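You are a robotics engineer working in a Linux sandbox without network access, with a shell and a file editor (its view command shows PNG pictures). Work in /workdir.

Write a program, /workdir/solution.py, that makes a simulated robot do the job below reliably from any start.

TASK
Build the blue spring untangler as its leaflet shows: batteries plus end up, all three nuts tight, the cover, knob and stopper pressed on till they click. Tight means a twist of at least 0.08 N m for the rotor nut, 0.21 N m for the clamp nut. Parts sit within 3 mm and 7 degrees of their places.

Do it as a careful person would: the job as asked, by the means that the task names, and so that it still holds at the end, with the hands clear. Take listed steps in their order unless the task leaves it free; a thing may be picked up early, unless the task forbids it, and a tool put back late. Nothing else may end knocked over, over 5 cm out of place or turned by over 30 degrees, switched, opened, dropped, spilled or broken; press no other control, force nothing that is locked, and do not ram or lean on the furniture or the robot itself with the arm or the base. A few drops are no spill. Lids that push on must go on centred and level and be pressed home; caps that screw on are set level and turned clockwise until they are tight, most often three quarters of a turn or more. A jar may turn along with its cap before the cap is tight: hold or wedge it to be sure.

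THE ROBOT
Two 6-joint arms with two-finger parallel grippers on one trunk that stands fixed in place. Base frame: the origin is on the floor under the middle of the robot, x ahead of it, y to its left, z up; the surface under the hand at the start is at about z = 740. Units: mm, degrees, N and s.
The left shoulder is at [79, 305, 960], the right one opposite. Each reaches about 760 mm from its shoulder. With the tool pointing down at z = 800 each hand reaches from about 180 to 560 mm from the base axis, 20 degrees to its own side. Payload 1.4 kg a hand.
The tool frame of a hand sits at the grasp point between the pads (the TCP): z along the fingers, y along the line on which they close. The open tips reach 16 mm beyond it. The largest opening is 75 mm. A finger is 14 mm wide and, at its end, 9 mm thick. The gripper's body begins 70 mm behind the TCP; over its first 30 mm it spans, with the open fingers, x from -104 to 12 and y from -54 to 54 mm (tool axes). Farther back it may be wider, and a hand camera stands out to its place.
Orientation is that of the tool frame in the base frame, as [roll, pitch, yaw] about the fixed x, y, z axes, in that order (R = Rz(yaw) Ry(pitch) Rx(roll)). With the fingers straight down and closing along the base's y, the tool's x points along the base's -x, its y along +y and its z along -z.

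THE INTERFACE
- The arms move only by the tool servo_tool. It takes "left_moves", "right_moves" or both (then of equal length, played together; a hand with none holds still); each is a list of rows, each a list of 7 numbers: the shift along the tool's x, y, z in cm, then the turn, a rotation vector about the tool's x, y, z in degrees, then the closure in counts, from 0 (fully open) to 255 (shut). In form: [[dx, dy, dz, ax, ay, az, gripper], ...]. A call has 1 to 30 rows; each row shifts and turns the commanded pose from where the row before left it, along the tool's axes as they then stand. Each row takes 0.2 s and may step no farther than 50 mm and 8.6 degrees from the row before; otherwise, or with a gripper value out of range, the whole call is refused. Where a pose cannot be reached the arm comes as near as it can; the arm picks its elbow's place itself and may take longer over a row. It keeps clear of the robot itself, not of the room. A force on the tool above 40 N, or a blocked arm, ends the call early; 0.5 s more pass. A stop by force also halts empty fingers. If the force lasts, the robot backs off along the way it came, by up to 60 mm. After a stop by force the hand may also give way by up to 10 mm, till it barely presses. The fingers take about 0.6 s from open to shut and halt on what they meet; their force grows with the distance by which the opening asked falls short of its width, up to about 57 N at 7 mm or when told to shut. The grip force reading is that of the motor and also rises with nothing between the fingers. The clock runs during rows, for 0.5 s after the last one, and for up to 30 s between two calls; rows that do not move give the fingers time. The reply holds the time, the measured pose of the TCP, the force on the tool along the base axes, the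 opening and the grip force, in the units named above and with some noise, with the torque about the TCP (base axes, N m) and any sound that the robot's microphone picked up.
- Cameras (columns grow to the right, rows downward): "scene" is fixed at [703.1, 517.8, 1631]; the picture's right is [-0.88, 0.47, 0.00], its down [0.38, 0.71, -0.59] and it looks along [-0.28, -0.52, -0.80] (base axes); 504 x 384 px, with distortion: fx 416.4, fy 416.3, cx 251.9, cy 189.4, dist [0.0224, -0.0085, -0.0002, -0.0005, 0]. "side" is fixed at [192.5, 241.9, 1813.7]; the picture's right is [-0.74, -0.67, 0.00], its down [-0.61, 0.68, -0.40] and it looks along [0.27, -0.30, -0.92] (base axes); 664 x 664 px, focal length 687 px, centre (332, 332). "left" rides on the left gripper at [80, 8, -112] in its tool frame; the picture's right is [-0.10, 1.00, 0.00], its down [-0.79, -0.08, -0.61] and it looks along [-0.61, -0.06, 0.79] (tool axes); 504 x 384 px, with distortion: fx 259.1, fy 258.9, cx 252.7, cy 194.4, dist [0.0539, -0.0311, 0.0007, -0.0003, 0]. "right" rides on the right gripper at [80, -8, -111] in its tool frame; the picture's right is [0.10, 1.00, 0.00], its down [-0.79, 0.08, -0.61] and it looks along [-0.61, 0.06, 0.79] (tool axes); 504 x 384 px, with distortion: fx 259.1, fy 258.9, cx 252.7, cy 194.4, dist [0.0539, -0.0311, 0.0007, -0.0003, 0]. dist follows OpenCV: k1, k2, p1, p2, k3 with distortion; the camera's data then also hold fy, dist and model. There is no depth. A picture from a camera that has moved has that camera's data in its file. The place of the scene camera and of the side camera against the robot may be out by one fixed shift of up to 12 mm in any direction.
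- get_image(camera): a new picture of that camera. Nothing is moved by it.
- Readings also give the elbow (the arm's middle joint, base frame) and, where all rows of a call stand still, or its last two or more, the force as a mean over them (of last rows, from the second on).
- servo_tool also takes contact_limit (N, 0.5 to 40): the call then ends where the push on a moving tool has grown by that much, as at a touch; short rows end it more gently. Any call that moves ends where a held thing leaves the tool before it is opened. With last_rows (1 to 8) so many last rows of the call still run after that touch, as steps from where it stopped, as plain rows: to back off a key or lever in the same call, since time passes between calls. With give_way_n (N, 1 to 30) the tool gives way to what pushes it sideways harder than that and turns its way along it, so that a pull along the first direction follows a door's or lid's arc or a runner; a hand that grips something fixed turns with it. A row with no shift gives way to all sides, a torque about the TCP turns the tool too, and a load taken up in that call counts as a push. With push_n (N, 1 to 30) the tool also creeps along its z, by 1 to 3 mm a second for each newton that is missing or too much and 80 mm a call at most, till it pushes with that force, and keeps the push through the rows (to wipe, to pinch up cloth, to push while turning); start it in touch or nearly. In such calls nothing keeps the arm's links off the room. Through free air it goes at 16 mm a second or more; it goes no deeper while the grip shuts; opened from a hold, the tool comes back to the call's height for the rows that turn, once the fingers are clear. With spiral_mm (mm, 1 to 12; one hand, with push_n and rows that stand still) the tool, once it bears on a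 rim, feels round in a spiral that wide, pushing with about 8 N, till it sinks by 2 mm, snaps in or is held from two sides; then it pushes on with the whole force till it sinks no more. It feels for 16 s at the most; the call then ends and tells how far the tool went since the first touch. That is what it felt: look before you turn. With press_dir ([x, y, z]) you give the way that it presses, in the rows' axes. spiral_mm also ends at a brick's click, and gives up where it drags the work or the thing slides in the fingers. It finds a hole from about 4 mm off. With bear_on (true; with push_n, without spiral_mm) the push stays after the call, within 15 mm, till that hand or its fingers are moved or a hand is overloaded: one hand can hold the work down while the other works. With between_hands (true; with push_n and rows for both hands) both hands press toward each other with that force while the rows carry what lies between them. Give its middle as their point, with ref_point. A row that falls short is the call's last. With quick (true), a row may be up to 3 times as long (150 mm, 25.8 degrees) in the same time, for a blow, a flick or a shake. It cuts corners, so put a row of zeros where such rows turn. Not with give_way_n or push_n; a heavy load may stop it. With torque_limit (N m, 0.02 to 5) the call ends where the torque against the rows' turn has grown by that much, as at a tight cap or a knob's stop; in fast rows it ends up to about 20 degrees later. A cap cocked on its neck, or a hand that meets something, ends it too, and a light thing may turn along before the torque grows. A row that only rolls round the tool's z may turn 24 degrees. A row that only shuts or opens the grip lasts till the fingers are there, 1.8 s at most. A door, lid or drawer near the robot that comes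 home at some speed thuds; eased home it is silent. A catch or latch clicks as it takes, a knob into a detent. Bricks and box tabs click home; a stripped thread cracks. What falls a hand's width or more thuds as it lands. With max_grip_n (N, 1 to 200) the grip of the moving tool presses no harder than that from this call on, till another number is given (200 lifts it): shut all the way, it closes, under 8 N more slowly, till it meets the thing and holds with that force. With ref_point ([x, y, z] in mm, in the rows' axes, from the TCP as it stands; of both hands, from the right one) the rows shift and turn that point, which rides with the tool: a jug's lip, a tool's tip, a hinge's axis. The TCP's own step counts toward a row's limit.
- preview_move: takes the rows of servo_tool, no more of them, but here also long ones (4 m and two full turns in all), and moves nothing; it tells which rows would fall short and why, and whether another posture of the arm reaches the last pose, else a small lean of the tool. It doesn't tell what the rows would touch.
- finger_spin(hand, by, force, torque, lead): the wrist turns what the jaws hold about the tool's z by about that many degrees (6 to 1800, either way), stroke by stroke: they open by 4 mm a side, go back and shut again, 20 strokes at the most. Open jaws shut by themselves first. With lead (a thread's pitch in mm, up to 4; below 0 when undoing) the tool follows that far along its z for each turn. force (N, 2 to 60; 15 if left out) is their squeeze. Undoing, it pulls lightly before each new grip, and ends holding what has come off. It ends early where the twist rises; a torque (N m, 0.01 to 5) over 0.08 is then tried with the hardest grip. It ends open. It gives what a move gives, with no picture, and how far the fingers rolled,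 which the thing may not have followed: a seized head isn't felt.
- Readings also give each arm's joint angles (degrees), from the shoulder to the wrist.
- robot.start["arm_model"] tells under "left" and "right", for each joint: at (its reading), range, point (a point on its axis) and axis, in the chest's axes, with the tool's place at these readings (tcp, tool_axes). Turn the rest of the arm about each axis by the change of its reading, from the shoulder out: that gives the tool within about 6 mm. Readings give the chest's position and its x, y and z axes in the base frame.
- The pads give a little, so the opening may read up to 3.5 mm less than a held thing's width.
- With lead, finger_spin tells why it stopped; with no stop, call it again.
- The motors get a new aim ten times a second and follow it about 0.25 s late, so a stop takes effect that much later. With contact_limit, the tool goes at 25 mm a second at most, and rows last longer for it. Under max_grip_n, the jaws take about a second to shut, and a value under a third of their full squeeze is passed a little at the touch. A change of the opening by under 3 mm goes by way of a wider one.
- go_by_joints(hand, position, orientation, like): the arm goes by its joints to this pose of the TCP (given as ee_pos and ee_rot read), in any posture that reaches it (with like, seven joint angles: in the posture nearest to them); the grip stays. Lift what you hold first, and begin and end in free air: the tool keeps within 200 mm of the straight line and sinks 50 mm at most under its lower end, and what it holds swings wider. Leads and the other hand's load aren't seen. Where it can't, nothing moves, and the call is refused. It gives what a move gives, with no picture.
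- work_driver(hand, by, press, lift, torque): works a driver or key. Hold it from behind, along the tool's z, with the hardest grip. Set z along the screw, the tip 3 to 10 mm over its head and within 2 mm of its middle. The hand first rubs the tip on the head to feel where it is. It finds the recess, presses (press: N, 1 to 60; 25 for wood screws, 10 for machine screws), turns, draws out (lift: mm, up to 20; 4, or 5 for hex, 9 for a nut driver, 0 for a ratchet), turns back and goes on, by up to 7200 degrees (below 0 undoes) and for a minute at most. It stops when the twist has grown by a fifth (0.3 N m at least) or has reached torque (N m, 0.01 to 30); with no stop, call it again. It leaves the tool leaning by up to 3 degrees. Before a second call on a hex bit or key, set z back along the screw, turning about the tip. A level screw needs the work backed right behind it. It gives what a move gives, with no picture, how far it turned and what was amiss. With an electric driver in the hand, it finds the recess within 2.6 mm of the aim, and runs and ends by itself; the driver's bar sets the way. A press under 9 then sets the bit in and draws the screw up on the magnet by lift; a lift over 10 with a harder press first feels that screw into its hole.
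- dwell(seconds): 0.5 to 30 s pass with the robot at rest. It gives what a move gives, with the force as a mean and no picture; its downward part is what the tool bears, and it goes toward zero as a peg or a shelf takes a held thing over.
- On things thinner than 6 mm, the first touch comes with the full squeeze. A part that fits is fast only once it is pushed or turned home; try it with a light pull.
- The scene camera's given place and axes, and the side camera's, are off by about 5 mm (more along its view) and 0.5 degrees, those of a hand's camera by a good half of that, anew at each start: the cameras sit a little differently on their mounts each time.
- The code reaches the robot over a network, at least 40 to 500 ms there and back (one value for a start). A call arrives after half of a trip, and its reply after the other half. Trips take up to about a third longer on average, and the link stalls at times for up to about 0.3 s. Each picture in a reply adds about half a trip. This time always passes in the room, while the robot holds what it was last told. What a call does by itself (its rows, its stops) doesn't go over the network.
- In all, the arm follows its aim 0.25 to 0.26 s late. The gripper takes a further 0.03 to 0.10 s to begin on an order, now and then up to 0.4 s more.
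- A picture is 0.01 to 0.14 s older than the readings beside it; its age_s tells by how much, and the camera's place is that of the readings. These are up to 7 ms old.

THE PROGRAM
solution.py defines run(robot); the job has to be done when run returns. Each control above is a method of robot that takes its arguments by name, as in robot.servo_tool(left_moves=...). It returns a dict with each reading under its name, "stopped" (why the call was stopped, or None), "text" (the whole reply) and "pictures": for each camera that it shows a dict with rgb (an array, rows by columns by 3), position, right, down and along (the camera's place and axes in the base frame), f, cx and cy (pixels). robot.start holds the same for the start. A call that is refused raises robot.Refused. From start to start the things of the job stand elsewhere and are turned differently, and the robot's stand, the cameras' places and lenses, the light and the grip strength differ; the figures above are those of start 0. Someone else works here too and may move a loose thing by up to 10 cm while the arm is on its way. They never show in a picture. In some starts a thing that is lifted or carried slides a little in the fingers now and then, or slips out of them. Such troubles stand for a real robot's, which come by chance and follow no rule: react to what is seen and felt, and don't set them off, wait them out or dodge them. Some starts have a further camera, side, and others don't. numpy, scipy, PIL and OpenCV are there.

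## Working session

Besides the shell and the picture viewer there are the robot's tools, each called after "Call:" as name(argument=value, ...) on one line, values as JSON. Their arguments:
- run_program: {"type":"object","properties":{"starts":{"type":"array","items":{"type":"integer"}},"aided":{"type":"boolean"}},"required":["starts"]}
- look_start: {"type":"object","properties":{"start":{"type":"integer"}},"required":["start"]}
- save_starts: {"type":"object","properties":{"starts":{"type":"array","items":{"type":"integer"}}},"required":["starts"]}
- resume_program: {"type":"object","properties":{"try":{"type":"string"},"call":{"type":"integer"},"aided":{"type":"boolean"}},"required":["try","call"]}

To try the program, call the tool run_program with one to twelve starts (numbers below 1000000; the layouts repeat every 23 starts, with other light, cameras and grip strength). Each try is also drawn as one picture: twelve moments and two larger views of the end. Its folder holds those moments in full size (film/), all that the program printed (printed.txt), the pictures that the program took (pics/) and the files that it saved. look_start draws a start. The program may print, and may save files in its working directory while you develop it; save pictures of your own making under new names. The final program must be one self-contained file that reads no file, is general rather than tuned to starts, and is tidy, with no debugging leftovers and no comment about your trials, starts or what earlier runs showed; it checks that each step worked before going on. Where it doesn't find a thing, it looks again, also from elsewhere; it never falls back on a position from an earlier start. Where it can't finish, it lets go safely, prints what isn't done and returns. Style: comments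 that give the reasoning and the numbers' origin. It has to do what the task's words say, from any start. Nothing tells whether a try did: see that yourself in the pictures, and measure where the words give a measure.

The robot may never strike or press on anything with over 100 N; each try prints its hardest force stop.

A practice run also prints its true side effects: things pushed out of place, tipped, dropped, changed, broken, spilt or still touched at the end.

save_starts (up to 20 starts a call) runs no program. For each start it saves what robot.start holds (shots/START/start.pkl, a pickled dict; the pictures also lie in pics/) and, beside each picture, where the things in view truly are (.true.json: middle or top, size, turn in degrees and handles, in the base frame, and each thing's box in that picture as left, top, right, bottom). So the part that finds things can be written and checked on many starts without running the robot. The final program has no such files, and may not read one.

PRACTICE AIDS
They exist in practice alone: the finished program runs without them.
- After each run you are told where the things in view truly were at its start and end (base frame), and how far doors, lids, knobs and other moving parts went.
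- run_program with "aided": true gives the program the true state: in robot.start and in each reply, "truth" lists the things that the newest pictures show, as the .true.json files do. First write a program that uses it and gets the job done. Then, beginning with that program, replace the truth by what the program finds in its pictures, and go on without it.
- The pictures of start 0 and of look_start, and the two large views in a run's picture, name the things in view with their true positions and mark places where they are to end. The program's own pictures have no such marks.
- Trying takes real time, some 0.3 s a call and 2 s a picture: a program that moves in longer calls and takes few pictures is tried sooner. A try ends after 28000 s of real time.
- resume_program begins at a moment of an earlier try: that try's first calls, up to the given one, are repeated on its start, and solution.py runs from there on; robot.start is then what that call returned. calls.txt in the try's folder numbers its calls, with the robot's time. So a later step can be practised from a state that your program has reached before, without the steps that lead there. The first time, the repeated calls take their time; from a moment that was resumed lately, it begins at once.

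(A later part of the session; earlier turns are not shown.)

```bash
cd /workdir && cat src/5_planner.py
```

```text
# ---------------------------------------------------------------- what goes where

class Step:
    """One part's place. depth: how far it goes down from where it first could catch on something.

    on: the step whose part carries this one. click: it is pressed home. pitch and torque: it is screwed down.
    beside: it comes down this far beside its seat (along x), where it would graze a taller part.
    part is what has been let go in the seat; a nut is then run down, and then made tight.
    """

    def __init__(self, kind, x, y, z, depth, on=None, click=False, pitch=0.0, torque=0.0, beside=0.0):
        self.kind, self.seat, self.depth, self.beside = kind, shift(x, y, z), depth, beside
        self.on, self.click, self.pitch, self.torque = on, click, pitch, torque
        self.part, self.down, self.tight = None, not pitch, not pitch

    def done(self):
        return bool(self.part and self.part.fitted and self.down)

    def has(self, part):
        """Whether the part is in this seat, rightly or not."""
        return part.kind is self.kind and norm((part.T - self.seat)[:3, 3] * [1, 1, 0.4]) < 10


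def leaflet_steps():
    """In the leaflet's order; of two like parts the farther goes first, so that the nearer doesn't hide its place."""
    rotor, plate = Step(ROTOR, 0, 0, HOUSING + 9.9, 8.9), Step(PLATE, 0, 0, HOUSING + 59.6, 26.4)
    hopper = Step(HOPPER, 0, 0, HOUSING + 60.7, 7.8, plate)
    return [*[Step(CELL, CELLS[0] + x, CELLS[1], DECK, 32.7) for x in (16, -16)],
            Step(DIAL, *KNOB, 29, 8.9, click=True), Step(COVER, *CELLS, 35.6, 7.1, click=True),
            Step(SPACER, 0, 0, HOUSING, 18.8), rotor, Step(ROTOR_NUT, 0, 0, HOUSING + 18.8, 12.1, pitch=1, torque=0.08),
            *[Step(PEG, 0, y, HOUSING + 18.8, 6.9, rotor) for y in (SOCKET, -SOCKET)],
            Step(BIN, CUP, 0, DECK, 4.8), Step(DRUM, 0, 0, HOUSING, 18.8), Step(SLIDE, CHUTE, 0, HOUSING, 7.3, beside=-4), plate,
            *[Step(CLAMP_NUT, 0, y, HOUSING + 68.5, 17.5, pitch=1.25, torque=0.21) for y in (POST, -POST)],
            hopper, Step(STOPPER, 0, 0, HOUSING + 96.7, 6, hopper, click=True)]


class Part:
    """A part as last seen; T is its pose in the frame of the untangler's base."""

    def __init__(self, kind, T):
        self.kind, self.T, self.fitted = kind, T, False

    def points(self):
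        return move(self.T, self.kind.points)

    def middle(self):
        return move(self.T, self.kind.middle)

    def gap(self, other):
        return cKDTree(self.points()).query(other.points())[0].min()

    def poses(self):
        """Either end of a lying peg may become its top."""
        return [self.T] + [self.T @ up(PEG.height) @ OVER] * (self.kind is PEG and lean(self.T) > 10)


# ---------------------------------------------------------------- grips
# A grip is a heading about the part's z and an angle about the line on which the fingers close (0: from
# straight above). The steps are finer near the steepest angles at which the hand still clears the table.

ANGLES = np.r_[-180:-50:10, -50:-30:4, -30:40:5, 40:66:3, 70:80:5, 80:180:10]
RISE = 45.0  # a hand comes straight down this far: more than the deepest seat and the tallest part above a grip


def holds(kind, angle, rest):
    """Tool poses on a part at this angle, the longest hold first, and what each costs.

    The tips stay above the kind's floor, and 2 mm over the table that the part lies on in the pose rest;
    for a part as thin as a peg they brush it.
    Of like holds, the one in the middle of the fingertip keeps the rest of the hand farthest off.
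    """
    R = Ry(-angle) @ DOWN
    x, z = np.meshgrid(np.arange(-18, 18.1), np.arange(kind.zone[0] - 15, kind.zone[1] + 15))
    at = np.c_[x.ravel(), np.zeros(x.size), z.ravel()]
    tips = at[:, None] + move(R, [(7, 0, 16), (-7, 0, 16)])
    low = 0.2 if kind.radius < 5 else 2
    at = at[(move(rest, tips)[..., 2].min(1) >= low) & ((tips[..., 2].min(1) >= kind.floor) | (abs(angle) > 35 and lean(rest) > 10))]
    on_pad = (np.linspace(*kind.zone, 12)[:, None] * [0, 0, 1] - at[:, None]) @ R[:3, :3]
    inside = np.minimum(7 - np.abs(on_pad[..., 0]), np.minimum(16 - on_pad[..., 2], on_pad[..., 2] + 6))
    hold = np.clip(inside / 4, 0, 1).mean(1) * np.ptp(kind.zone)
    order = np.argsort(0.05 * norm(on_pad.mean(1) - [0, 0, 10]) - hold)[:(hold > 1.5).sum()]
    G = np.tile(R, (len(order), 1, 1))
    G[:, :3, 3] = at[order]
    return G, 6 / np.maximum(hold[order], 1)


class Grips:
    """Every grip that a part offers as it lies: the fingers must close nearly level.

    G is the tool's pose on the held part and reach its pose before the fingers close. They differ only for
    the makeshift grips, which are drawn at random: off centre, with the tips alone, or askew so that the
    closing fingers turn the part into line.
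    """

    known = {}

    def __init__(self, kind, T, makeshift=False):
        rest, rows, rng = kind.resting(pose(T[:3, :3], 0)), [], np.random.default_rng(0)
        for heading, width in kind.widths.items():
            if abs((rest @ Rz(heading))[2, 1]) > 0.08 + 0.05 * (kind is SLIDE):
                continue
            for k in np.flatnonzero((rest @ Rz(heading) @ Ry(-ANGLES))[:, 2, 2] > 0.15):
                over = Rz(heading) @ shift(-math.copysign(kind.wall, ANGLES[k]) * (heading % 180 > 0), 0, 0)
                key = kind.name, k, tuple(np.round((rest @ over)[2] * [10, 10, 10, 1]))
                    self.known[key] = holds(kind, ANGLES[k], rest @ over)
                if len(self.known[key][1]):
                    rows.append((over, heading * 100 + k, width, *self.known[key]))
        grips = [(over @ G[0],) * 2 + (key, width, width, cost[0]) for over, key, width, G, cost in rows]
        for _ in range(4000 * makeshift * bool(rows)):
            over, _, width, G, cost = rows[rng.integers(len(rows))]
            i, (along, yaw, roll) = int(len(cost) * rng.random() ** 2), rng.uniform(-1, 1, 3)
            held = over @ shift(along * kind.flat, 0, 0) @ G[i]
            yaw *= 5 if len(kind.widths) > 6 and lean(T) < 10 else 30
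            roll *= 20 * (kind.radius < 15) * rng.integers(2)
            pivot = pose(np.c_[np.cross(held[:3, 1], rest[2, :3]), held[:3, 1], rest[2, :3]], move(held, [0, 0, 9]))
            skew = pivot @ Rz(yaw) @ Rx(roll) @ np.linalg.inv(pivot)
            askew = math.radians(math.hypot(yaw * (abs(yaw) > 5 or len(kind.widths) <= 6), roll))
            grips.append((held, skew @ held, 0, width, (width + 18 * math.sin(askew)) / math.cos(askew),
                          2 + cost[i] + 12 * askew + along ** 2))
        grips = grips or [(np.eye(4), np.eye(4), 0, 0, 0, np.inf)]
        self.G, self.reach, self.key, self.width, self.span, self.cost = (np.array(c) for c in zip(*grips))

    def only(self, rows):
        other = copy.copy(self)
        other.__dict__ = {name: column[rows] for name, column in vars(self).items()}
        return other


class Site:
    """What each grip G costs an arm with the part at each of the poses; the way is checked only when asked.

    Pairs of a pose and a grip with the same key put the hand in the same place.
    """

    def __init__(self, arm, kind, poses, G, widths, obstacles, keys=None):
        self.arm, self.kind, self.poses = arm, kind, np.reshape(poses, (-1, 4, 4))
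        self.obstacles = obstacles[cKDTree(self.poses[:, :3, 3]).query(obstacles, distance_upper_bound=240)[0] < 240]
        shape = len(self.poses), len(G)
        _, first, slot = np.unique(np.arange(np.prod(shape)) if keys is None else keys, True, True)
        self.pose, grip = np.unravel_index(first, shape)
        self.slot, self.width, self.tools = slot.reshape(shape), widths[grip], self.poses[self.pose] @ G[grip]
        height = self.tools[:, 2]
        body = (height[:, :3] @ HAND_CORNERS.T).min(1) + height[:, 3]
        tips = 16 * height[:, 2] - np.abs(height[:, 0]) * 7 - np.abs(height[:, 1]) * (self.width / 2 + 12) + height[:, 3]
        self.opening, self.lowest = np.full(len(first), np.nan), np.minimum(body, tips)
        self.cost = np.where((body < TABLE + 3) | (tips < TABLE - 0.5), np.inf, crowding((body - TABLE) / 3))
        # at 10 degrees of tilt a push straight down puts no moment on the soft wrist
        self.cost += ((np.degrees(np.arcsin(-height[:, 0])) - 10) / 30) ** 2
        k = np.flatnonzero(np.isfinite(self.cost))
        self.cost[k] += np.maximum(*(strain(arm.joints(up(z) @ self.tools[k])) for z in (0, RISE)))

    def check(self, k):
        """Choose the opening that leaves most room on the way straight down, and add the cost of what it leaves."""
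        to_tool, width = inv(self.tools[k]), self.width[k]
        way = np.array([0, 9, 22, RISE])[:, None, None] * [0, 0, 1]
        own = (move(self.poses[self.pose[k]], self.kind.points) - way).reshape(-1, 3)
        best, self.opening[k] = 0, 0
        if width < 69 and hand_gap(move(to_tool, own), width + 4, width + 4) > 0.2:
            P = (self.obstacles[self.obstacles[:, 2] > self.lowest[k] - 8] - way).reshape(-1, 3)
            P = move(to_tool, P[P[:, 2] > self.lowest[k] - 8])
            for play in (8, 5, 3, 2):
                opening = min(width + 2 * play, 74)
                room = min(hand_gap(P, width, opening), play)
                if room > best:
                    best, self.opening[k] = room, opening
                if room >= play - 1 or room + play < 2.5:
                    break
        self.cost[k] += crowding(best) if best > 0.5 else np.inf

    def cheapest(self, extra, count=1):
        """The grips that cost least here, with what each costs besides."""
        while True:
            total = self.cost[self.slot[0]] + extra
            rows = [k for k in np.argsort(total)[:count] if total[k] < 60]
            fresh = [k for k in self.slot[0, rows] if np.isnan(self.opening[k])]
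            if not fresh:
                return rows, total[rows]
            for k in fresh:
                self.check(k)


def crowding(room):
    """Cost of passing this close (mm); the hand's place is good to about 1.5 mm."""
    return (np.maximum(5.5 - room, 0) / 1.5) ** 2 + 10 * np.maximum(1.8 - room, 0) ** 2


class Carry:
    """The cheapest way for one arm to take a part from one site to another; cost is infinite if there is none."""

    def __init__(self, grips, start, end, worst, extra=0.0):
        self.cost, self.arm = np.inf, start.arm
        while True:
            total = grips.cost + start.cost[start.slot] + end.cost[end.slot] + extra
            k, grip = np.unravel_index(np.argmin(total), total.shape)
            a, b = start.slot[0, grip], end.slot[k, grip]
            if not total[k, grip] < worst:
                return
            if np.isnan(start.opening[a]):
                start.check(a)
            elif np.isnan(end.opening[b]):
                end.check(b)
            else:
                break
        self.cost, self.G, self.reach, self.width = total[k, grip], grips.G[grip], grips.reach[grip], grips.width[grip]
        self.start, self.end, self.opening, self.release = start.poses[0], end.poses[k], start.opening[a], end.opening[b]


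def symmetries(kind):
    return np.arange(0, 360, 360 // kind.fold if kind.fold else 10)


class Bench:
    """Everything on the table, and the search for ways to move the parts about on it.

    All is kept in the frame of the untangler's base. That is loose; room is where this frame lay at first.
    """

    HULL, STORES, SHEET, ROBOT = BASE.points(3.5), FURNITURE.points(7), LEAFLET.points(9), SLAB.points(12)
    DIRECT = 9  # a dearer carry is worth setting the part down on the way

    def __init__(self, belief, arms):
        self.belief, self.arms, self.parts, self.steps = belief, arms, [], leaflet_steps()
        self.room, self.leaflet, self.failed = np.eye(4), LEAFLET_PLACE, []

    def world(self, T):
        return self.belief.base() @ T

    def rebase(self, before):
        """The base has left the pose before; what is not fixed to it has stayed where it was."""
        back = inv(self.belief.base()) @ before
        self.room, self.leaflet = back @ self.room, back @ self.leaflet
        for part in self.parts:
            part.T = part.T if part.fitted else back @ part.T

    def missing(self):
        kinds = [step.kind for step in self.steps]
        return [kind for kind in dict.fromkeys(kinds) if kinds.count(kind) > sum(part.kind is kind for part in self.parts)]

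    def obstacles(self, *without, parts=None, hull=HULL):
        clouds = [hull, move(self.room, self.STORES), move(self.leaflet @ shift(-3, 0, 0), self.SHEET)]
        clouds += [part.points() for part in (self.parts if parts is None else parts) if part not in without]
        return np.vstack([move(self.belief.base(), np.vstack(clouds)), self.ROBOT])

    def seat(self, step):
        """A seat that another part provides goes with that part as it was seen to lie, level."""
        if not step.on or not step.on.part:
            return step.seat
        T = step.on.part.T
        yaw = wrap(bearing(T[:, 0]), 180) if step.on.kind.fold else 0
        return shift(*T[:2, 3], 0) @ Rz(yaw) @ step.seat

    def wariness(self, tools):
        """Tool poses like those at which something went wrong cost more."""
        return sum(6 * np.exp(-norm((tools - tool)[:, :3].reshape(-1, 12) * ([3, 3, 3, 0.05] * 3))) for tool in self.failed)

    def wary(self, sites):
        for site in sites:
            site.cost += self.wariness(site.tools)
        return sites

    def sites(self, part, T, grips, obstacles):
        """For each arm, the site where the part is taken up."""
        return self.wary([Site(arm, part.kind, self.world(T), grips.reach, grips.span, obstacles) for arm in self.arms])

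    def ends(self, kind, T, grips, obstacles, turns):
        keys = (turns[:, None] * 100 + grips.key) % 36000
        return self.wary([Site(arm, kind, self.world(T) @ Rz(turns), grips.G, grips.width, obstacles, keys) for arm in self.arms])

    @staticmethod
    def carry(grips, starts, ends, worst):
        best = None
        for start, end in zip(starts, ends):
            way = Carry(grips, start, end, worst)
            if way.cost < worst:
                best, worst = way, way.cost
        return best

    def taking(self, part, obstacles):
        """What it costs at best to take the part up where it lies."""
        grips = Grips(part.kind, part.T)
        return min(min(site.cheapest(grips.cost)[1], default=np.inf) for site in self.sites(part, part.T, grips, obstacles))

    def spots(self, part, obstacles):
        """Free places on the table: the easiest, and the easiest for the left arm, the right, and both."""
        x, y = np.meshgrid(np.arange(BENCH[0] + 30, 120, 12), np.arange(BENCH[2] + 50, BENCH[3] - 50, 12))
        grid = move(self.room, np.c_[x.ravel(), y.ravel(), np.zeros(x.size)])
        room = cKDTree(obstacles[:, :2]).query(move(self.belief.base(), grid)[:, :2])[0] - part.kind.radius
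        reach = np.array([norm(move(self.belief.base(), grid)[:, :2] - shoulder(arm.side)[:2]) for arm in self.arms])
        cost = (np.maximum(45 - room, 0) / 10) ** 2 + np.where((room < 12) | (norm(grid - part.T[:3, 3]) < 5), np.inf, 0)
        found = []
        for distance in (reach.min(0), *reach, reach.max(0)):
            k = np.argmin(cost + ((distance - 390) / 60) ** 2)
            if np.isfinite(cost[k]):
                found.append(shift(*grid[k]))
                cost[norm(grid - grid[k]) < 40] = np.inf
        return found

    def pedestal(self, part):
        """The top of the closed battery cover: from there a small part can be taken with the hand nearly level,
        which on the table its camera forbids, and only so does a hand from afar get between the posts."""
        free = part.kind.radius < 25 and lean(part.T) < 10 and norm(part.T[:2, 3] - CELLS) > 20
        return [shift(-5, 8, COVER.height) @ step.seat for step in self.steps if free and step.kind is COVER and step.part]

    def detour(self, part, T, seat, obstacles, worst):
        """The first carry of the best way that stands the part on a free spot and goes on from there to the seat."""
        kind, best, stands = part.kind, None, [np.eye(4)]
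        grips, standing = Grips(kind, T), Grips(kind, np.eye(4))
        starts, seats = self.sites(part, T, grips, obstacles), self.ends(kind, seat, standing, obstacles, symmetries(kind))
        if lean(T) > 10:
            # the hand can't tilt through quite a right angle, but a part let go leaning by 7 degrees stands up
            stands.append(kind.resting(twist(np.r_[0, 0, 0, unit(np.cross(T[2, :3], [0, 0, 1])) * math.radians(7)])))
        for spot in self.spots(part, obstacles) + self.pedestal(part):
            there = self.sites(Part(kind, spot), spot, standing, obstacles) if kind.fold == 0 else None
            for stand in stands:
                turns = symmetries(kind) if lean(stand) < 1 else np.array([0])
                for yaw in (0,) if len(turns) > 6 else range(0, 360 // len(turns), 20):
                    then = spot @ Rz(yaw)
                    onward = self.carry(standing, there or self.sites(Part(kind, then), then, standing, obstacles),
                                        seats, worst - 1)
                    first = onward and self.carry(grips, starts, self.ends(kind, then @ stand, grips, obstacles, turns),
                                                  worst - onward.cost)
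                    if first:
                        best, worst = first, first.cost + onward.cost
            if worst < 7:
                break
        return best

    def aside(self, part, obstacles, *keep_free):
        """A carry to an easy spot by whatever grip is to be had; the part stays lying as it lies.

        One that lies on its side is laid so that the hand can come at it from both ends.
        """
        best, worst, spots = None, 60, self.spots(part, np.vstack([obstacles, *keep_free]))
        for T in part.poses() if spots else ():
            rest, grips = part.kind.resting(pose(T[:3, :3], 0)), Grips(part.kind, T, makeshift=True)
            poses = np.array([self.world(spot) @ Rz(yaw) @ rest for spot in spots for yaw in range(0, 360, 15)])
            for k, start in enumerate(self.sites(part, T, grips, obstacles)):
                few = grips.only(start.cheapest(grips.cost, 8)[0])
                if len(few.G):
                    out = unit(poses[:, :2, 3] - shoulder(start.arm.side)[:2])
                    way = Carry(few, self.sites(part, T, few, obstacles)[k],
                                Site(start.arm, part.kind, poses, few.G, few.width, obstacles), worst,
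                                4 * ((poses[:, :2, 2] * out).sum(1)[:, None] - 0.4 * (lean(rest) > 10)) ** 2)
                    if way.cost < worst:
                        best, worst = way, way.cost
        return best

    def burden(self, part):
        """A loose part that stands on this one or hangs over it."""
        mine = part.points()
        for other in self.parts:
            if other is not part and not other.fitted and norm(other.T[:2, 3] - part.T[:2, 3]) < 100:
                gap = other.points()[::2, None] - mine[::2]
                if np.any((norm(gap[..., :2]) < 2.5) & (gap[..., 2] > 0)) and other.middle()[2] > part.middle()[2] + 6:
                    return other
        return None

    def plan(self, part, step):
        """The next carry on the way to this step: the part to carry, the carry, and whether it ends in the seat."""
        kind, obstacles, seat, above = part.kind, self.obstacles(part), self.seat(step), self.burden(part)
        if above:
            return above, self.aside(above, self.obstacles(above)), False
        ways = []
        for T in part.poses():
            grips = Grips(kind, T)
            direct = self.carry(grips, self.sites(part, T, grips, obstacles),
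                                self.ends(kind, seat, grips, obstacles, symmetries(kind)), 45)
            if direct and direct.cost < self.DIRECT:
                return part, direct, True
            first = self.detour(part, T, seat, obstacles, direct.cost - 3 if direct else 45)
            ways += [(first.cost, part, first, False)] if first else [(direct.cost, part, direct, True)] if direct else []
        if not ways or self.taking(part, obstacles) > 14:
            # it is hard to get at: a makeshift grip may do better, above all once a neighbour is out of the way
            for other in [part] + [other for other in self.parts if other is not part and not other.fitted and part.gap(other) < 60]:
                freed = self.aside(part, self.obstacles(part, other))
                way = freed and (freed if other is part else self.aside(other, self.obstacles(other)))
                ways += [(freed.cost + 4 + (other is not part) * (2 + way.cost / 2), other, way, False)] if way else []
        return min(ways, key=lambda way: way[0], default=(0, part, None, False))[1:]

    def swing(self, step):
        """For turning a nut: the arm, the grip, the opening, and the headings of a stroke, clockwise."""
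        seat, obstacles, grips, best = self.seat(step), self.obstacles(step.part), Grips(step.kind, np.eye(4)), (np.inf,)
        grips, turns = grips.only(grips.key < 100), np.arange(0, 360, 5)
        for arm in self.arms:
            site, = self.wary([Site(arm, step.kind, self.world(seat) @ Rz(turns), grips.G, grips.width, obstacles)])
            for span in (120, 90, 70, 60, 50, 40, 30):
                while True:
                    windows = site.slot[(np.arange(72)[:, None] + np.arange(span // 5 + 1)) % 72]
                    total = site.cost[windows].max(1) + grips.cost + 300 / span  # short strokes take time
                    first, grip = np.unravel_index(np.argmin(total), total.shape)
                    fresh = [k for k in windows[first, :, grip] if np.isnan(site.opening[k])]
                    if not fresh or not total[first, grip] < best[0]:
                        break
                    site.check(fresh[len(fresh) // 2])
                if total[first, grip] < best[0]:
                    best = (total[first, grip], arm, grips.G[grip], site.opening[windows[first, :, grip]].min(),
                            turns[first] + np.linspace(span, 0, 1 + math.ceil(span / 7.6)))
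        if best[0] == np.inf:
            raise Setback(f'no way to turn the {step.kind.name}')
        return best[1:]

    def shut_in(self):
        """A loose part between the base and the leaflet, where the posts keep every hand from it."""
        for part in self.parts:
            if not part.fitted and part.T[0, 3] > 40 and abs(part.T[1, 3]) < 120 and not any(step.has(part) for step in self.steps):
                if self.taking(part, self.obstacles(parts=[other for other in self.parts if other.fitted])) > 11:
                    return part
        return None

    def slide(self, part):
        """The best shift of the base to free such a part, the space that it sweeps, and the parts that stand in that.

        It ends 38 mm from where it stood at first, toward the robot, which keeps it within 5 cm of its place.
        """
        plans = []
        for heading in range(130, 211, 20):
            way = move(self.room @ Rz(heading), [38, 0, 0]) * [1, 1, 0]
            swept = np.vstack([self.HULL + way / 2, self.HULL + way])
            near = cKDTree(swept[:, :2])
            hit = [other for other in self.parts if not other.fitted and other is not part and near.query(other.points()[:, :2])[0].min() < 10]
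            plans.append((self.taking(part, self.obstacles(parts=[], hull=self.HULL + way)) + 5 * len(hit), way, swept, hit))
        return min(plans, key=lambda plan: plan[0])[1:]

    def hauling(self, way):
        """The carry that takes the base by its handle along this way."""
        grips, rest = Grips(HANDLE, np.eye(4)), self.HULL[(np.abs(self.HULL - HANDLE_PLACE[:3, 3]).max(1) > 29) | (self.HULL[:, 2] < DECK + 1)]
        starts = self.sites(Part(HANDLE, HANDLE_PLACE), HANDLE_PLACE, grips, self.obstacles(hull=rest))
        ends = self.ends(HANDLE, shift(*way) @ HANDLE_PLACE, grips, self.obstacles(hull=rest + way), np.array([0]))
        return self.carry(grips, starts, ends, 45)

    def hemmed_in(self):
        """A loose part that would be much harder to take once the steps before its own are done."""
        built, loose = [], [part for part in self.parts if not part.fitted]
        for step in self.steps:
            for part in loose if not step.part else ():
                if part.kind is step.kind and norm(part.T[:2, 3]) < 200:
                    if self.taking(part, self.obstacles(parts=built)) > self.taking(part, self.obstacles(part)) + 5:
                        return part
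            built.append(step.part or Part(step.kind, step.seat))
        return None
```

```bash
cd /workdir && cat src/8_job.py
```

```text
# ---------------------------------------------------------------- nuts

class Wrench:
    """A hand at work on a nut: it grips, swings round the nut's axis, opens and swings back.

    So far out, the arm can't hold the hand upright, so the wrist alone can't do it. height is the nut's over its seat.
    """

    def __init__(self, shop, step):
        self.shop, self.step, self.height, self.unseen = shop, step, step.part.T[2, 3] - step.seat[2, 3], 0
        self.arm, self.G, self.opening, self.turns = shop.swing(step)
        self.sinks = step.pitch * np.ptp(self.turns) / 360
        shop.park(shop.other(self.arm))
        self.arm.begin(self.opening)
        shop.come_over(self.arm, self.tool(self.turns[0]))
        self.measure()
        self.measure()

    def tool(self, turns):
        return self.shop.world(up(self.height) @ self.step.seat) @ Rz(turns) @ self.G

    def postures(self, turns, push=0.0):
        arm, axis = self.arm, self.shop.world(self.step.seat)[:3, 3]
        return np.array([q + push * arm.straining(q, axis) for q in arm.joints(self.tool(turns))])

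    def sweep(self, turns, push=0.0):
        """Aims for a swing through these headings; each leads by what the joints' friction holds back."""
        way = self.postures(turns, push)
        return list(way[1:] + 0.8 * np.abs(Arm.STICK) * np.tanh(10 * np.diff(way, axis=0)))

    def measure(self):
        """See how high the nut is on its thread and whether the base has moved, and make ready for a stroke.

        Low on its thread, a nut's edges are hard to make out; but there it can hardly be anywhere else.
        """
        shop, arm, part = self.shop, self.arm, self.step.part
        part.T = up(self.height) @ self.step.seat
        shop.attend(part, (0.4, 0.4, 1.5), 0.5)
        shop.belief.blur('base', spread((0.7, 0.7, 0), (0, 0, 0.7)))
        self.unseen = 0 if shop.look(arm, 0.33) or not shop.in_sight else self.unseen + 1
        if self.unseen > 2:
            shop.failed.append(self.tool(self.turns[0]))
            raise Setback(f'the {part.kind.name} is not to be made out on its thread')
        self.height = part.T[2, 3] - self.step.seat[2, 3]
        arm.begin(self.opening)
        if arm.miss(arm.joints(self.tool(self.turns[0])), 0.6) > 1.8:
            arm.glide(self.tool(self.turns[0]), 1.8, upright=0.6)

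    def grip(self, squeeze, then=()):
        self.arm.grip(0, squeeze, then)
        if abs(self.arm.width + 1 - self.step.kind.widths[0]) > 3.5:
            raise Setback(f'the fingers did not close right on the {self.step.kind.name}')

    def swing_back(self):
        """Open, and swing to the first heading from the one that the hand has reached."""
        arm, postures = self.arm, self.postures(self.turns)
        reached = np.argmin(norm(postures - arm.q))
        arm.grip(self.opening, then=self.sweep(self.turns[reached::-1]) + arm.shaken([postures[0]] * 3, (1.3, 1.1, 0)))

    def strokes(self, count):
        """So many strokes with a grip of 10 N, which slips short of tight; False once the nut is felt to stay behind."""
        try:
            for _ in range(count):
                self.grip(10, self.sweep(self.turns, 1.5))
                self.height = max(self.height - self.sinks, 0)
                self.swing_back()
        except Slip:
            self.swing_back()
            return False
        return True

    def run_down(self, goal):
        """Down to this height, or till it stops."""
        step, start = self.step, self.height
        while self.height > goal + 0.25:
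            before, count = self.height, math.ceil(min(self.height - goal, max(self.height / 2, 0.7), 1.6) / self.sinks)
            free = self.strokes(count)
            self.measure()
            if not free or before - self.height < 0.35 * count * self.sinks:
                break
        if self.height > 2:
            if start - self.height < 0.5 and self.height > 5:
                step.part.fitted, step.part = False, None
            raise Setback(f'the {step.kind.name} does not run down')
        step.down = True

    def tighten(self):
        """Turn in small steps with the hardest grip, reading the twist at each, with the friction shaken out.

        A push of 8 N keeps the base from turning along; the strokes are short in case it does.
        """
        arm, step = self.arm, self.step
        for _ in range(8):
            twists = [0.0]
            with contextlib.suppress(Slip):
                self.grip(200)
                for q in self.postures(self.turns[0] - np.arange(0, 30.1, 2), 8):
                    arm.send(arm.shaken([q] * 5, (1.5, 1.4, 1.2, 1.05, 0)))
                    twists.append(arm.reply[arm.hand + '_ft_torque'][2])
                    if self.enough(twists):
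                        step.tight = True
                        break
                arm.send([arm.q])
            self.swing_back()
            if not step.tight and np.mean(twists[-6:]) < 0.07:
                self.strokes(math.ceil(0.25 / self.sinks))
            self.measure()
            if step.tight:
                return
        raise Setback(f'the {step.kind.name} does not get tight')

    def enough(self, twists):
        """A free nut reads 0.03 N m, and one reading scatters by 0.04; the mean of the last few must prove the twist."""
        return any(np.mean(twists[-n:]) - 0.03 - 0.14 / math.sqrt(n) > 1.15 * self.step.torque for n in range(2, len(twists) + 1))


# ---------------------------------------------------------------- the job

class Job(Finder):
    """The handling of the parts. missed is where a part was last known before it went missing."""

    def __init__(self, robot):
        super().__init__(robot)
        self.held_width, self.missed, self.upset = 0, None, False

    def lose(self, why):
        self.parts.remove(self.focus)
        self.fallen += [self.focus.kind] * bool(self.holder)
        for step in self.steps:
            step.part = None if step.part is self.focus else step.part
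        self.missed, self.focus, self.holder = self.focus.middle(), None, None
        return Setback(why)

    def take(self, part, carry):
        arm = carry.arm
        part.T = inv(self.belief.base()) @ carry.start
        self.attend(part, (2.5, 2.5, 0.6), np.array([0.5, 0.5, 2]))

        def goal():
            return self.anchor().T @ carry.reach

        arm.begin(carry.opening)
        self.come_over(arm, goal())
        for height in (18, 0, 0):
            if not self.look(arm, 0.45) and self.in_sight:
                self.failed.append(goal())
                raise self.lose(f'the {part.kind.name} is not where it was')
            if arm.miss(arm.joints(up(height) @ goal()), 0.9) > 1.9:
                arm.glide(up(height) @ goal(), 2.5 if height else 1.4, upright=0.4 if height else 0.9)
        arm.grip(0, 30)
        if not -4.5 < arm.width - carry.width < 2.5:
            self.failed.append(goal())
            arm.grip(carry.opening)
            raise Setback(f'the fingers did not close right on the {part.kind.name}')
        # the pads centre and square the part; along them it stays as it was, and a round one may roll between them
        off = untwist(inv(arm.tool().T) @ goal()) * [1, 0, 1, 0, 1, 0]
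        self.holder, self.offset, self.held_width = arm, inv(carry.G), arm.width
        self.belief.reset('part', twist(off), spread((1.5, 0.4, 1.5), (1, 2, 1)))
        if part.kind.fold and len(part.kind.widths) > 6:
            self.belief.blur('part', adjoint(self.offset) @ spread(0, (0, 0, 4)) @ adjoint(self.offset).T)
        arm.glide(up(RISE) @ arm.tool().T, 5)
        self.look(arm)

    def bringing(self, T):
        """The tool pose that puts the held part at T in the base's frame."""
        return self.world(T) @ inv(self.anchor().T) @ self.holder.tool().T

    def carry_over(self, T, height):
        height = self.come_over(self.holder, self.bringing(T), height)
        self.belief.blur('part', spread((1, 0.1, 1), (0.2, 1.5, 0.2)))
        return height

    def watch(self, T, heights):
        """Send the other arm to where it sees the held part at the first of these heights over T, and is clear at all."""
        arm, watcher = self.holder, self.other(self.holder)
        low = self.focus.kind.points[self.focus.kind.points[:, 2] < 20][::5]
        points = move(self.world(up(heights[0]) @ T), low)
        postures = [arm.joints(up(z) @ self.bringing(T)) for z in heights] + [arm.q]
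        postures = [q for q in postures if np.isfinite(q).all()]
        ray = points.mean(0) - arm.camera(postures[0]).T[:3, 3]
        for _ in range(3):
            q = self.vantage(watcher, points, (25, 15, 38), (260, 310, 360, 420), [ray * [1, 1, 0]], postures)[1]
            with contextlib.suppress(Setback):
                if q is not None:
                    watcher.opening = 75
                    self.travel(watcher, q)
                return

    def look_twice(self, last):
        """Pictures from both hands; whether either shows the part in focus."""
        seen, base_seen = self.look(self.other(last)), self.base_seen
        seen = self.look(last) or seen
        if not (base_seen or self.base_seen):
            raise Setback('the base is not where it was')
        return seen

    def align(self, T, within):
        """Bring the held part to T by what both cameras show."""
        arm, kind = self.holder, self.focus.kind
        for attempt in range(4):
            if not self.look_twice(arm):
                raise Setback(f'the {kind.name} is not to be made out in the hand')
            error = untwist(inv(T) @ self.placed())
            tilt, rim = math.degrees(norm(error[3:5])), abs(error[5]) * kind.radius * (kind.fold in (1, 2))
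            if max(norm(error[:2]), abs(error[2]) / 3, tilt, rim * 2) < within * (1 + attempt / 4):
                return
            arm.glide(self.bringing(T), within)

    def height(self, seat):
        return self.placed()[2, 3] - seat[2, 3]

    def bear(self, T, forces, radii=0.0):
        self.holder.bear(self.bringing(T), self.world(T)[:3, 3], forces, radii, 1.5 * (self.focus.kind.fold > 0))

    def insert(self, step, seat):
        """Down into the seat; for a part that clicks or screws, only as far as it goes by itself."""
        arm = self.holder
        under = self.obstacles(self.focus)
        under = under[norm(under[:, :2] - self.world(seat)[:2, 3]) < step.kind.radius - 2]
        clear = under[:, 2].max() - self.world(seat)[2, 3] + 8
        hover, catch = step.depth + 6, up(step.depth - 1) @ seat
        beside = shift(step.beside, 0, 0) @ seat
        top = self.carry_over(beside, max(RISE, clear))
        self.watch(seat, (hover, 0))
        self.align(up(top) @ beside, 3)
        if clear > hover + 5:
            arm.glide(self.bringing(up(clear) @ beside), 1.5)
            self.align(up(clear) @ beside, 1.8)
        if step.beside:
            arm.glide(self.bringing(up(hover) @ beside), 1.5, 6)
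        caught, arm.heard = step.depth - min(3, 0.55 * step.depth), ''
        for attempt in range(4):
            arm.glide(self.bringing(up(hover) @ seat), 1.5, 6)
            self.align(up(hover) @ seat, 1.5)
            self.bear(catch, np.r_[np.linspace(0, 2.2, 10), [2.2] * 4], 1.5 * np.sin(np.linspace(0, math.pi, 14)))
            if self.height(seat) > caught:
                self.bear(catch, np.interp(range(54), [0, 30, 48], [0.8, 1.2, 2.5]), np.interp(range(54), [0, 30, 50], [1, 5, 0]))
            self.belief.blur('base', spread((0.5, 0.5, 0), (0, 0, 0.2)))
            if self.height(seat) < caught or step.torque and attempt:
                if step.torque:
                    return self.bear(up(self.height(seat)) @ seat, [2, 3, 4, 4, 4, 4])
                self.bear(seat, [0.5, 1, 1.5, 2, 2, 2])
                if self.height(seat) > 1.5 and not step.click:
                    self.bear(seat, [4] * 18, 3 * np.sin(np.linspace(0, math.pi, 18)))
                if self.height(seat) < 1.5 or step.click:
                    return
        self.failed.append(self.bringing(seat))
        raise Setback(f'the {step.kind.name} does not go in')

    def press(self, seat):
        """Harder and harder, circling a little in between in case the part sits on a rim, until the click."""
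        arm = self.holder
        for force, radius in ((4, 0), (7, 0), (7, 2), (10, 0), (10, 3), (13, 0), (13, 2), (16, 0), (16, 3), (20, 0), (25, 0)):
            if arm.clicked():
                return
            aim = shift(*(self.placed() - seat)[:2, 3] / 2, 0) @ seat
            try:
                self.bear(aim, np.minimum(force, force - 2 + np.arange(14 if radius else 5)),
                          radius * np.sin(np.linspace(0, math.pi, 14 if radius else 5)))
            except Setback:
                if not arm.clicked():
                    raise
        if not arm.clicked():
            raise Setback(f'the {self.focus.kind.name} does not click')

    def let_go(self, opening):
        arm = self.holder
        arm.sag = np.zeros(6)
        arm.send([arm.q])
        self.placed()
        self.attend(self.focus, (1.2, 1.2, 2), np.array([2, 2, 3]))
        arm.grip(opening)
        self.withdraw(arm)

    def set_down(self, T, opening):
        arm = self.holder
        self.carry_over(T, RISE)
        self.look(arm)
        arm.glide(up(6) @ self.bringing(T), 2)
        self.bear(T, [0.5, 1, 1, 1])
        self.let_go(opening)
        self.focus = None

    def put_away(self):
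        """Set the held part down on a free spot, with the grip as it is."""
        arm, part = self.holder, self.focus
        try:
            self.withdraw(arm)
        except Setback:
            if any(step.has(part) for step in self.steps):
                return self.let_go(self.held_width + 8)  # it is stuck fast, and would drag the base along
            raise
        self.look(arm)
        G, obstacles = inv(self.anchor().T) @ arm.tool().T, self.obstacles(part)
        rest = max(part.kind.rests, key=lambda rest: rest[2, :3] @ self.placed()[2, :3])
        poses = [self.world(spot) @ Rz(yaw) @ rest
                 for spot in self.spots(part, obstacles) + self.pedestal(part) for yaw in range(0, 360, 15)]
        site = Site(arm, part.kind, poses, G[None], np.array([self.held_width + 1]), obstacles)
        while np.isnan(site.opening[np.argmin(site.cost)]):
            site.check(np.argmin(site.cost))
        k = np.argmin(site.cost)
        if np.isinf(site.cost[k]):
            raise Setback(f'no place to put the {part.kind.name}')
        self.set_down(inv(self.belief.base()) @ poses[k], site.opening[k])

    def find_in_seat(self, part, arm):
        """Make out a part that was let go in its seat: from where the hands are, else from two other sides."""
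        if arm and self.look_twice(arm):
            return
        self.attend(part, (1.5, 1.5, 3), np.array([3, 3, 4]))
        views, seen = [], False
        for elevations in ((50, 35), (30, 45)):
            views.append(self.visit(part.points()[::12], elevations, (170, 220, 280, 340), views))
            seen = self.see_focus(views[-1]).good or seen
        if not seen:
            raise self.lose(f'the {part.kind.name} is not to be seen in its place')

    def confirm(self, step, arm=None):
        """See that a part let go in its seat sits right; if not, it counts as a loose part again."""
        part, seat, fold = step.part, self.seat(step), step.kind.fold
        self.find_in_seat(part, arm)
        x, y, z = (part.T - seat)[:3, 3]
        turned = abs(wrap(bearing(part.T[:, 0]) - bearing(seat[:, 0]), 360 / fold)) if fold else 0
        if math.hypot(x, y) > 4 or abs(z) > (step.depth if step.pitch else 2.5) or lean(part.T) > 5.5 or turned > 6:
            step.part = None
            raise Setback(f'the {part.kind.name} does not sit right')
        part.T = shift(*part.T[:2, 3], seat[2, 3] + z * bool(step.pitch)) @ Rz(bearing(part.T[:, 0]))
        part.fitted, self.focus = True, None

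    def screw(self, step):
        """Run a nut down, and tighten it once all of its kind are on: a clamp nut alone would tip the plate."""
        wrench = Wrench(self, step)
        alone = any(other.kind is step.kind and not other.part for other in self.steps)
        wrench.run_down(0.5 if alone else -0.6)
        if not alone:
            wrench.tighten()
        self.withdraw(wrench.arm)
        self.focus = None

    def shift_aside(self, part, carry):
        if carry is None:
            raise Setback(f'no grip on the {part.kind.name}')
        end = inv(self.belief.base()) @ carry.end
        self.take(part, carry)
        self.set_down(end, carry.release)

    def advance(self, step):
        """The next thing to do for this step: a carry, a look at the seat, or the turning of a nut."""
        if step.part:
            return self.screw(step) if step.part.fitted else self.confirm(step)
        part = min((part for part in self.parts if part.kind is step.kind and not part.fitted),
                   key=lambda part: lean(part.T) // 30 - 9 * step.has(part))
        part = part if step.has(part) else self.inspect(part)
        other, carry, final = self.plan(part, step)
        if not final:
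            return self.shift_aside(other, carry)
        seat = inv(self.belief.base()) @ carry.end
        self.take(part, carry)
        self.insert(step, seat)
        if step.click:
            self.press(seat)
        step.part = part
        self.let_go(carry.release)
        self.confirm(step, carry.arm)

    def clear_hands(self):
        for arm in sorted(self.arms, key=lambda arm: arm is self.holder):
            arm.take_aim()
            if arm is self.holder and arm.width < self.held_width - 3:
                print(self.lose(f'the {self.focus.kind.name} has slipped from the fingers'))
            if arm is self.holder:
                self.put_away()
            if arm.opening < arm.width - 2:
                arm.grip(min(arm.width + 8, 75))
            self.park(arm)
        self.focus = None

    def recover(self):
        """With the hands empty and clear, see where the base and any missing part have got to."""
        self.clear_hands()
        before, T = self.belief.base(), self.spot_base(self.robot.get_image(camera='scene')['pictures']['scene'])
        if T is not None and norm(untwist(inv(before) @ T) * [1, 1, 1, 0, 0, 300]) > 25:
            self.belief.reset('base', T, spread((15, 15, 0), (0, 0, 2)))
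            self.rebase(before)
            self.visit(BASE.points(40), (55,), (400,), [])
        if self.surveyed and self.missing():
            self.search([], self.missed)

    def persist(self, task, done, tries):
        """Repeat a task until it is done, clearing up after each setback; a search with nothing to choose from is one too."""
        for _ in range(tries):
            try:
                if self.upset:
                    self.recover()
                    self.upset = False
                if done():
                    return True
                task()
            except (Setback, ValueError, self.robot.Refused) as setback:
                print(setback)
                self.upset = True
        return done()

    def pull_base(self):
        """Pull the base clear of a part that is shut in behind it; parts that stand in its way go first."""
        way, swept, hit = self.slide(self.shut_in())
        if hit:
            part = self.inspect(hit[0])
            return self.shift_aside(part, self.aside(part, self.obstacles(part), move(self.belief.base(), swept)))
        carry = self.hauling(way)
        if carry is None or norm(way) < 10:
            raise Setback('no way to make room behind the base')
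        arm = carry.arm
        arm.begin(carry.opening)
        self.come_over(arm, self.world(HANDLE_PLACE) @ carry.G)
        for height in (18, 0):
            self.see_base(arm.view())
            arm.glide(self.world(up(height) @ HANDLE_PLACE) @ carry.G, 2)
        arm.grip(0)
        before, start = self.belief.base(), arm.tool().T
        try:
            arm.pull(before[:3, :3] @ way)
        finally:
            T = arm.tool().T @ inv(start) @ self.world(HANDLE_PLACE)
            self.belief.value['base'] = shift(*T[:2, 3], TABLE + DECK) @ Rz(bearing(T[:, 0])) @ inv(HANDLE_PLACE)
            self.belief.blur('base', spread((4, 4, 0), (0, 0, 4)))
            self.rebase(before)
        arm.grip(carry.opening)
        self.withdraw(arm)
        self.visit(BASE.points(40), (55,), (330, 400), [])

    def make_room(self):
        part = self.inspect(self.hemmed_in())
        self.shift_aside(part, self.aside(part, self.obstacles(part)))

    def do(self, step):
        if not self.persist(lambda: self.advance(step), step.done, 12):
            raise Hopeless(f'the {step.kind.name} would not go in')
        like = [other for other in self.steps if other.kind is step.kind]
        for nut in like if step is like[-1] else ():
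            if not self.persist(lambda: self.screw(nut), lambda: nut.tight, 4):
                raise Hopeless(f'the {step.kind.name} would not get tight')

    def build(self):
        if not self.persist(self.survey, lambda: self.surveyed, 3):
            raise Hopeless('the parts were not found')
        self.persist(self.pull_base, lambda: not self.shut_in(), 5)
        self.persist(self.make_room, lambda: not self.hemmed_in(), 4)
        for step in self.steps:
            self.do(step)

    def finish(self):
        """Set down whatever is held, draw both hands back, and tell what is left to do."""
        for _ in range(3):
            with contextlib.suppress(Setback):
                self.clear_hands()
                break
        left = [step.kind.name + ' (not tight)' * step.done() for step in self.steps if not (step.done() and step.tight)]
        print('Not done: ' + ', '.join(left) if left else 'The untangler is built.')


def run(robot):
    job = Job(robot)
    try:
        job.build()
    except Hopeless as reason:
        print('Giving up:', reason)
    job.finish()
```

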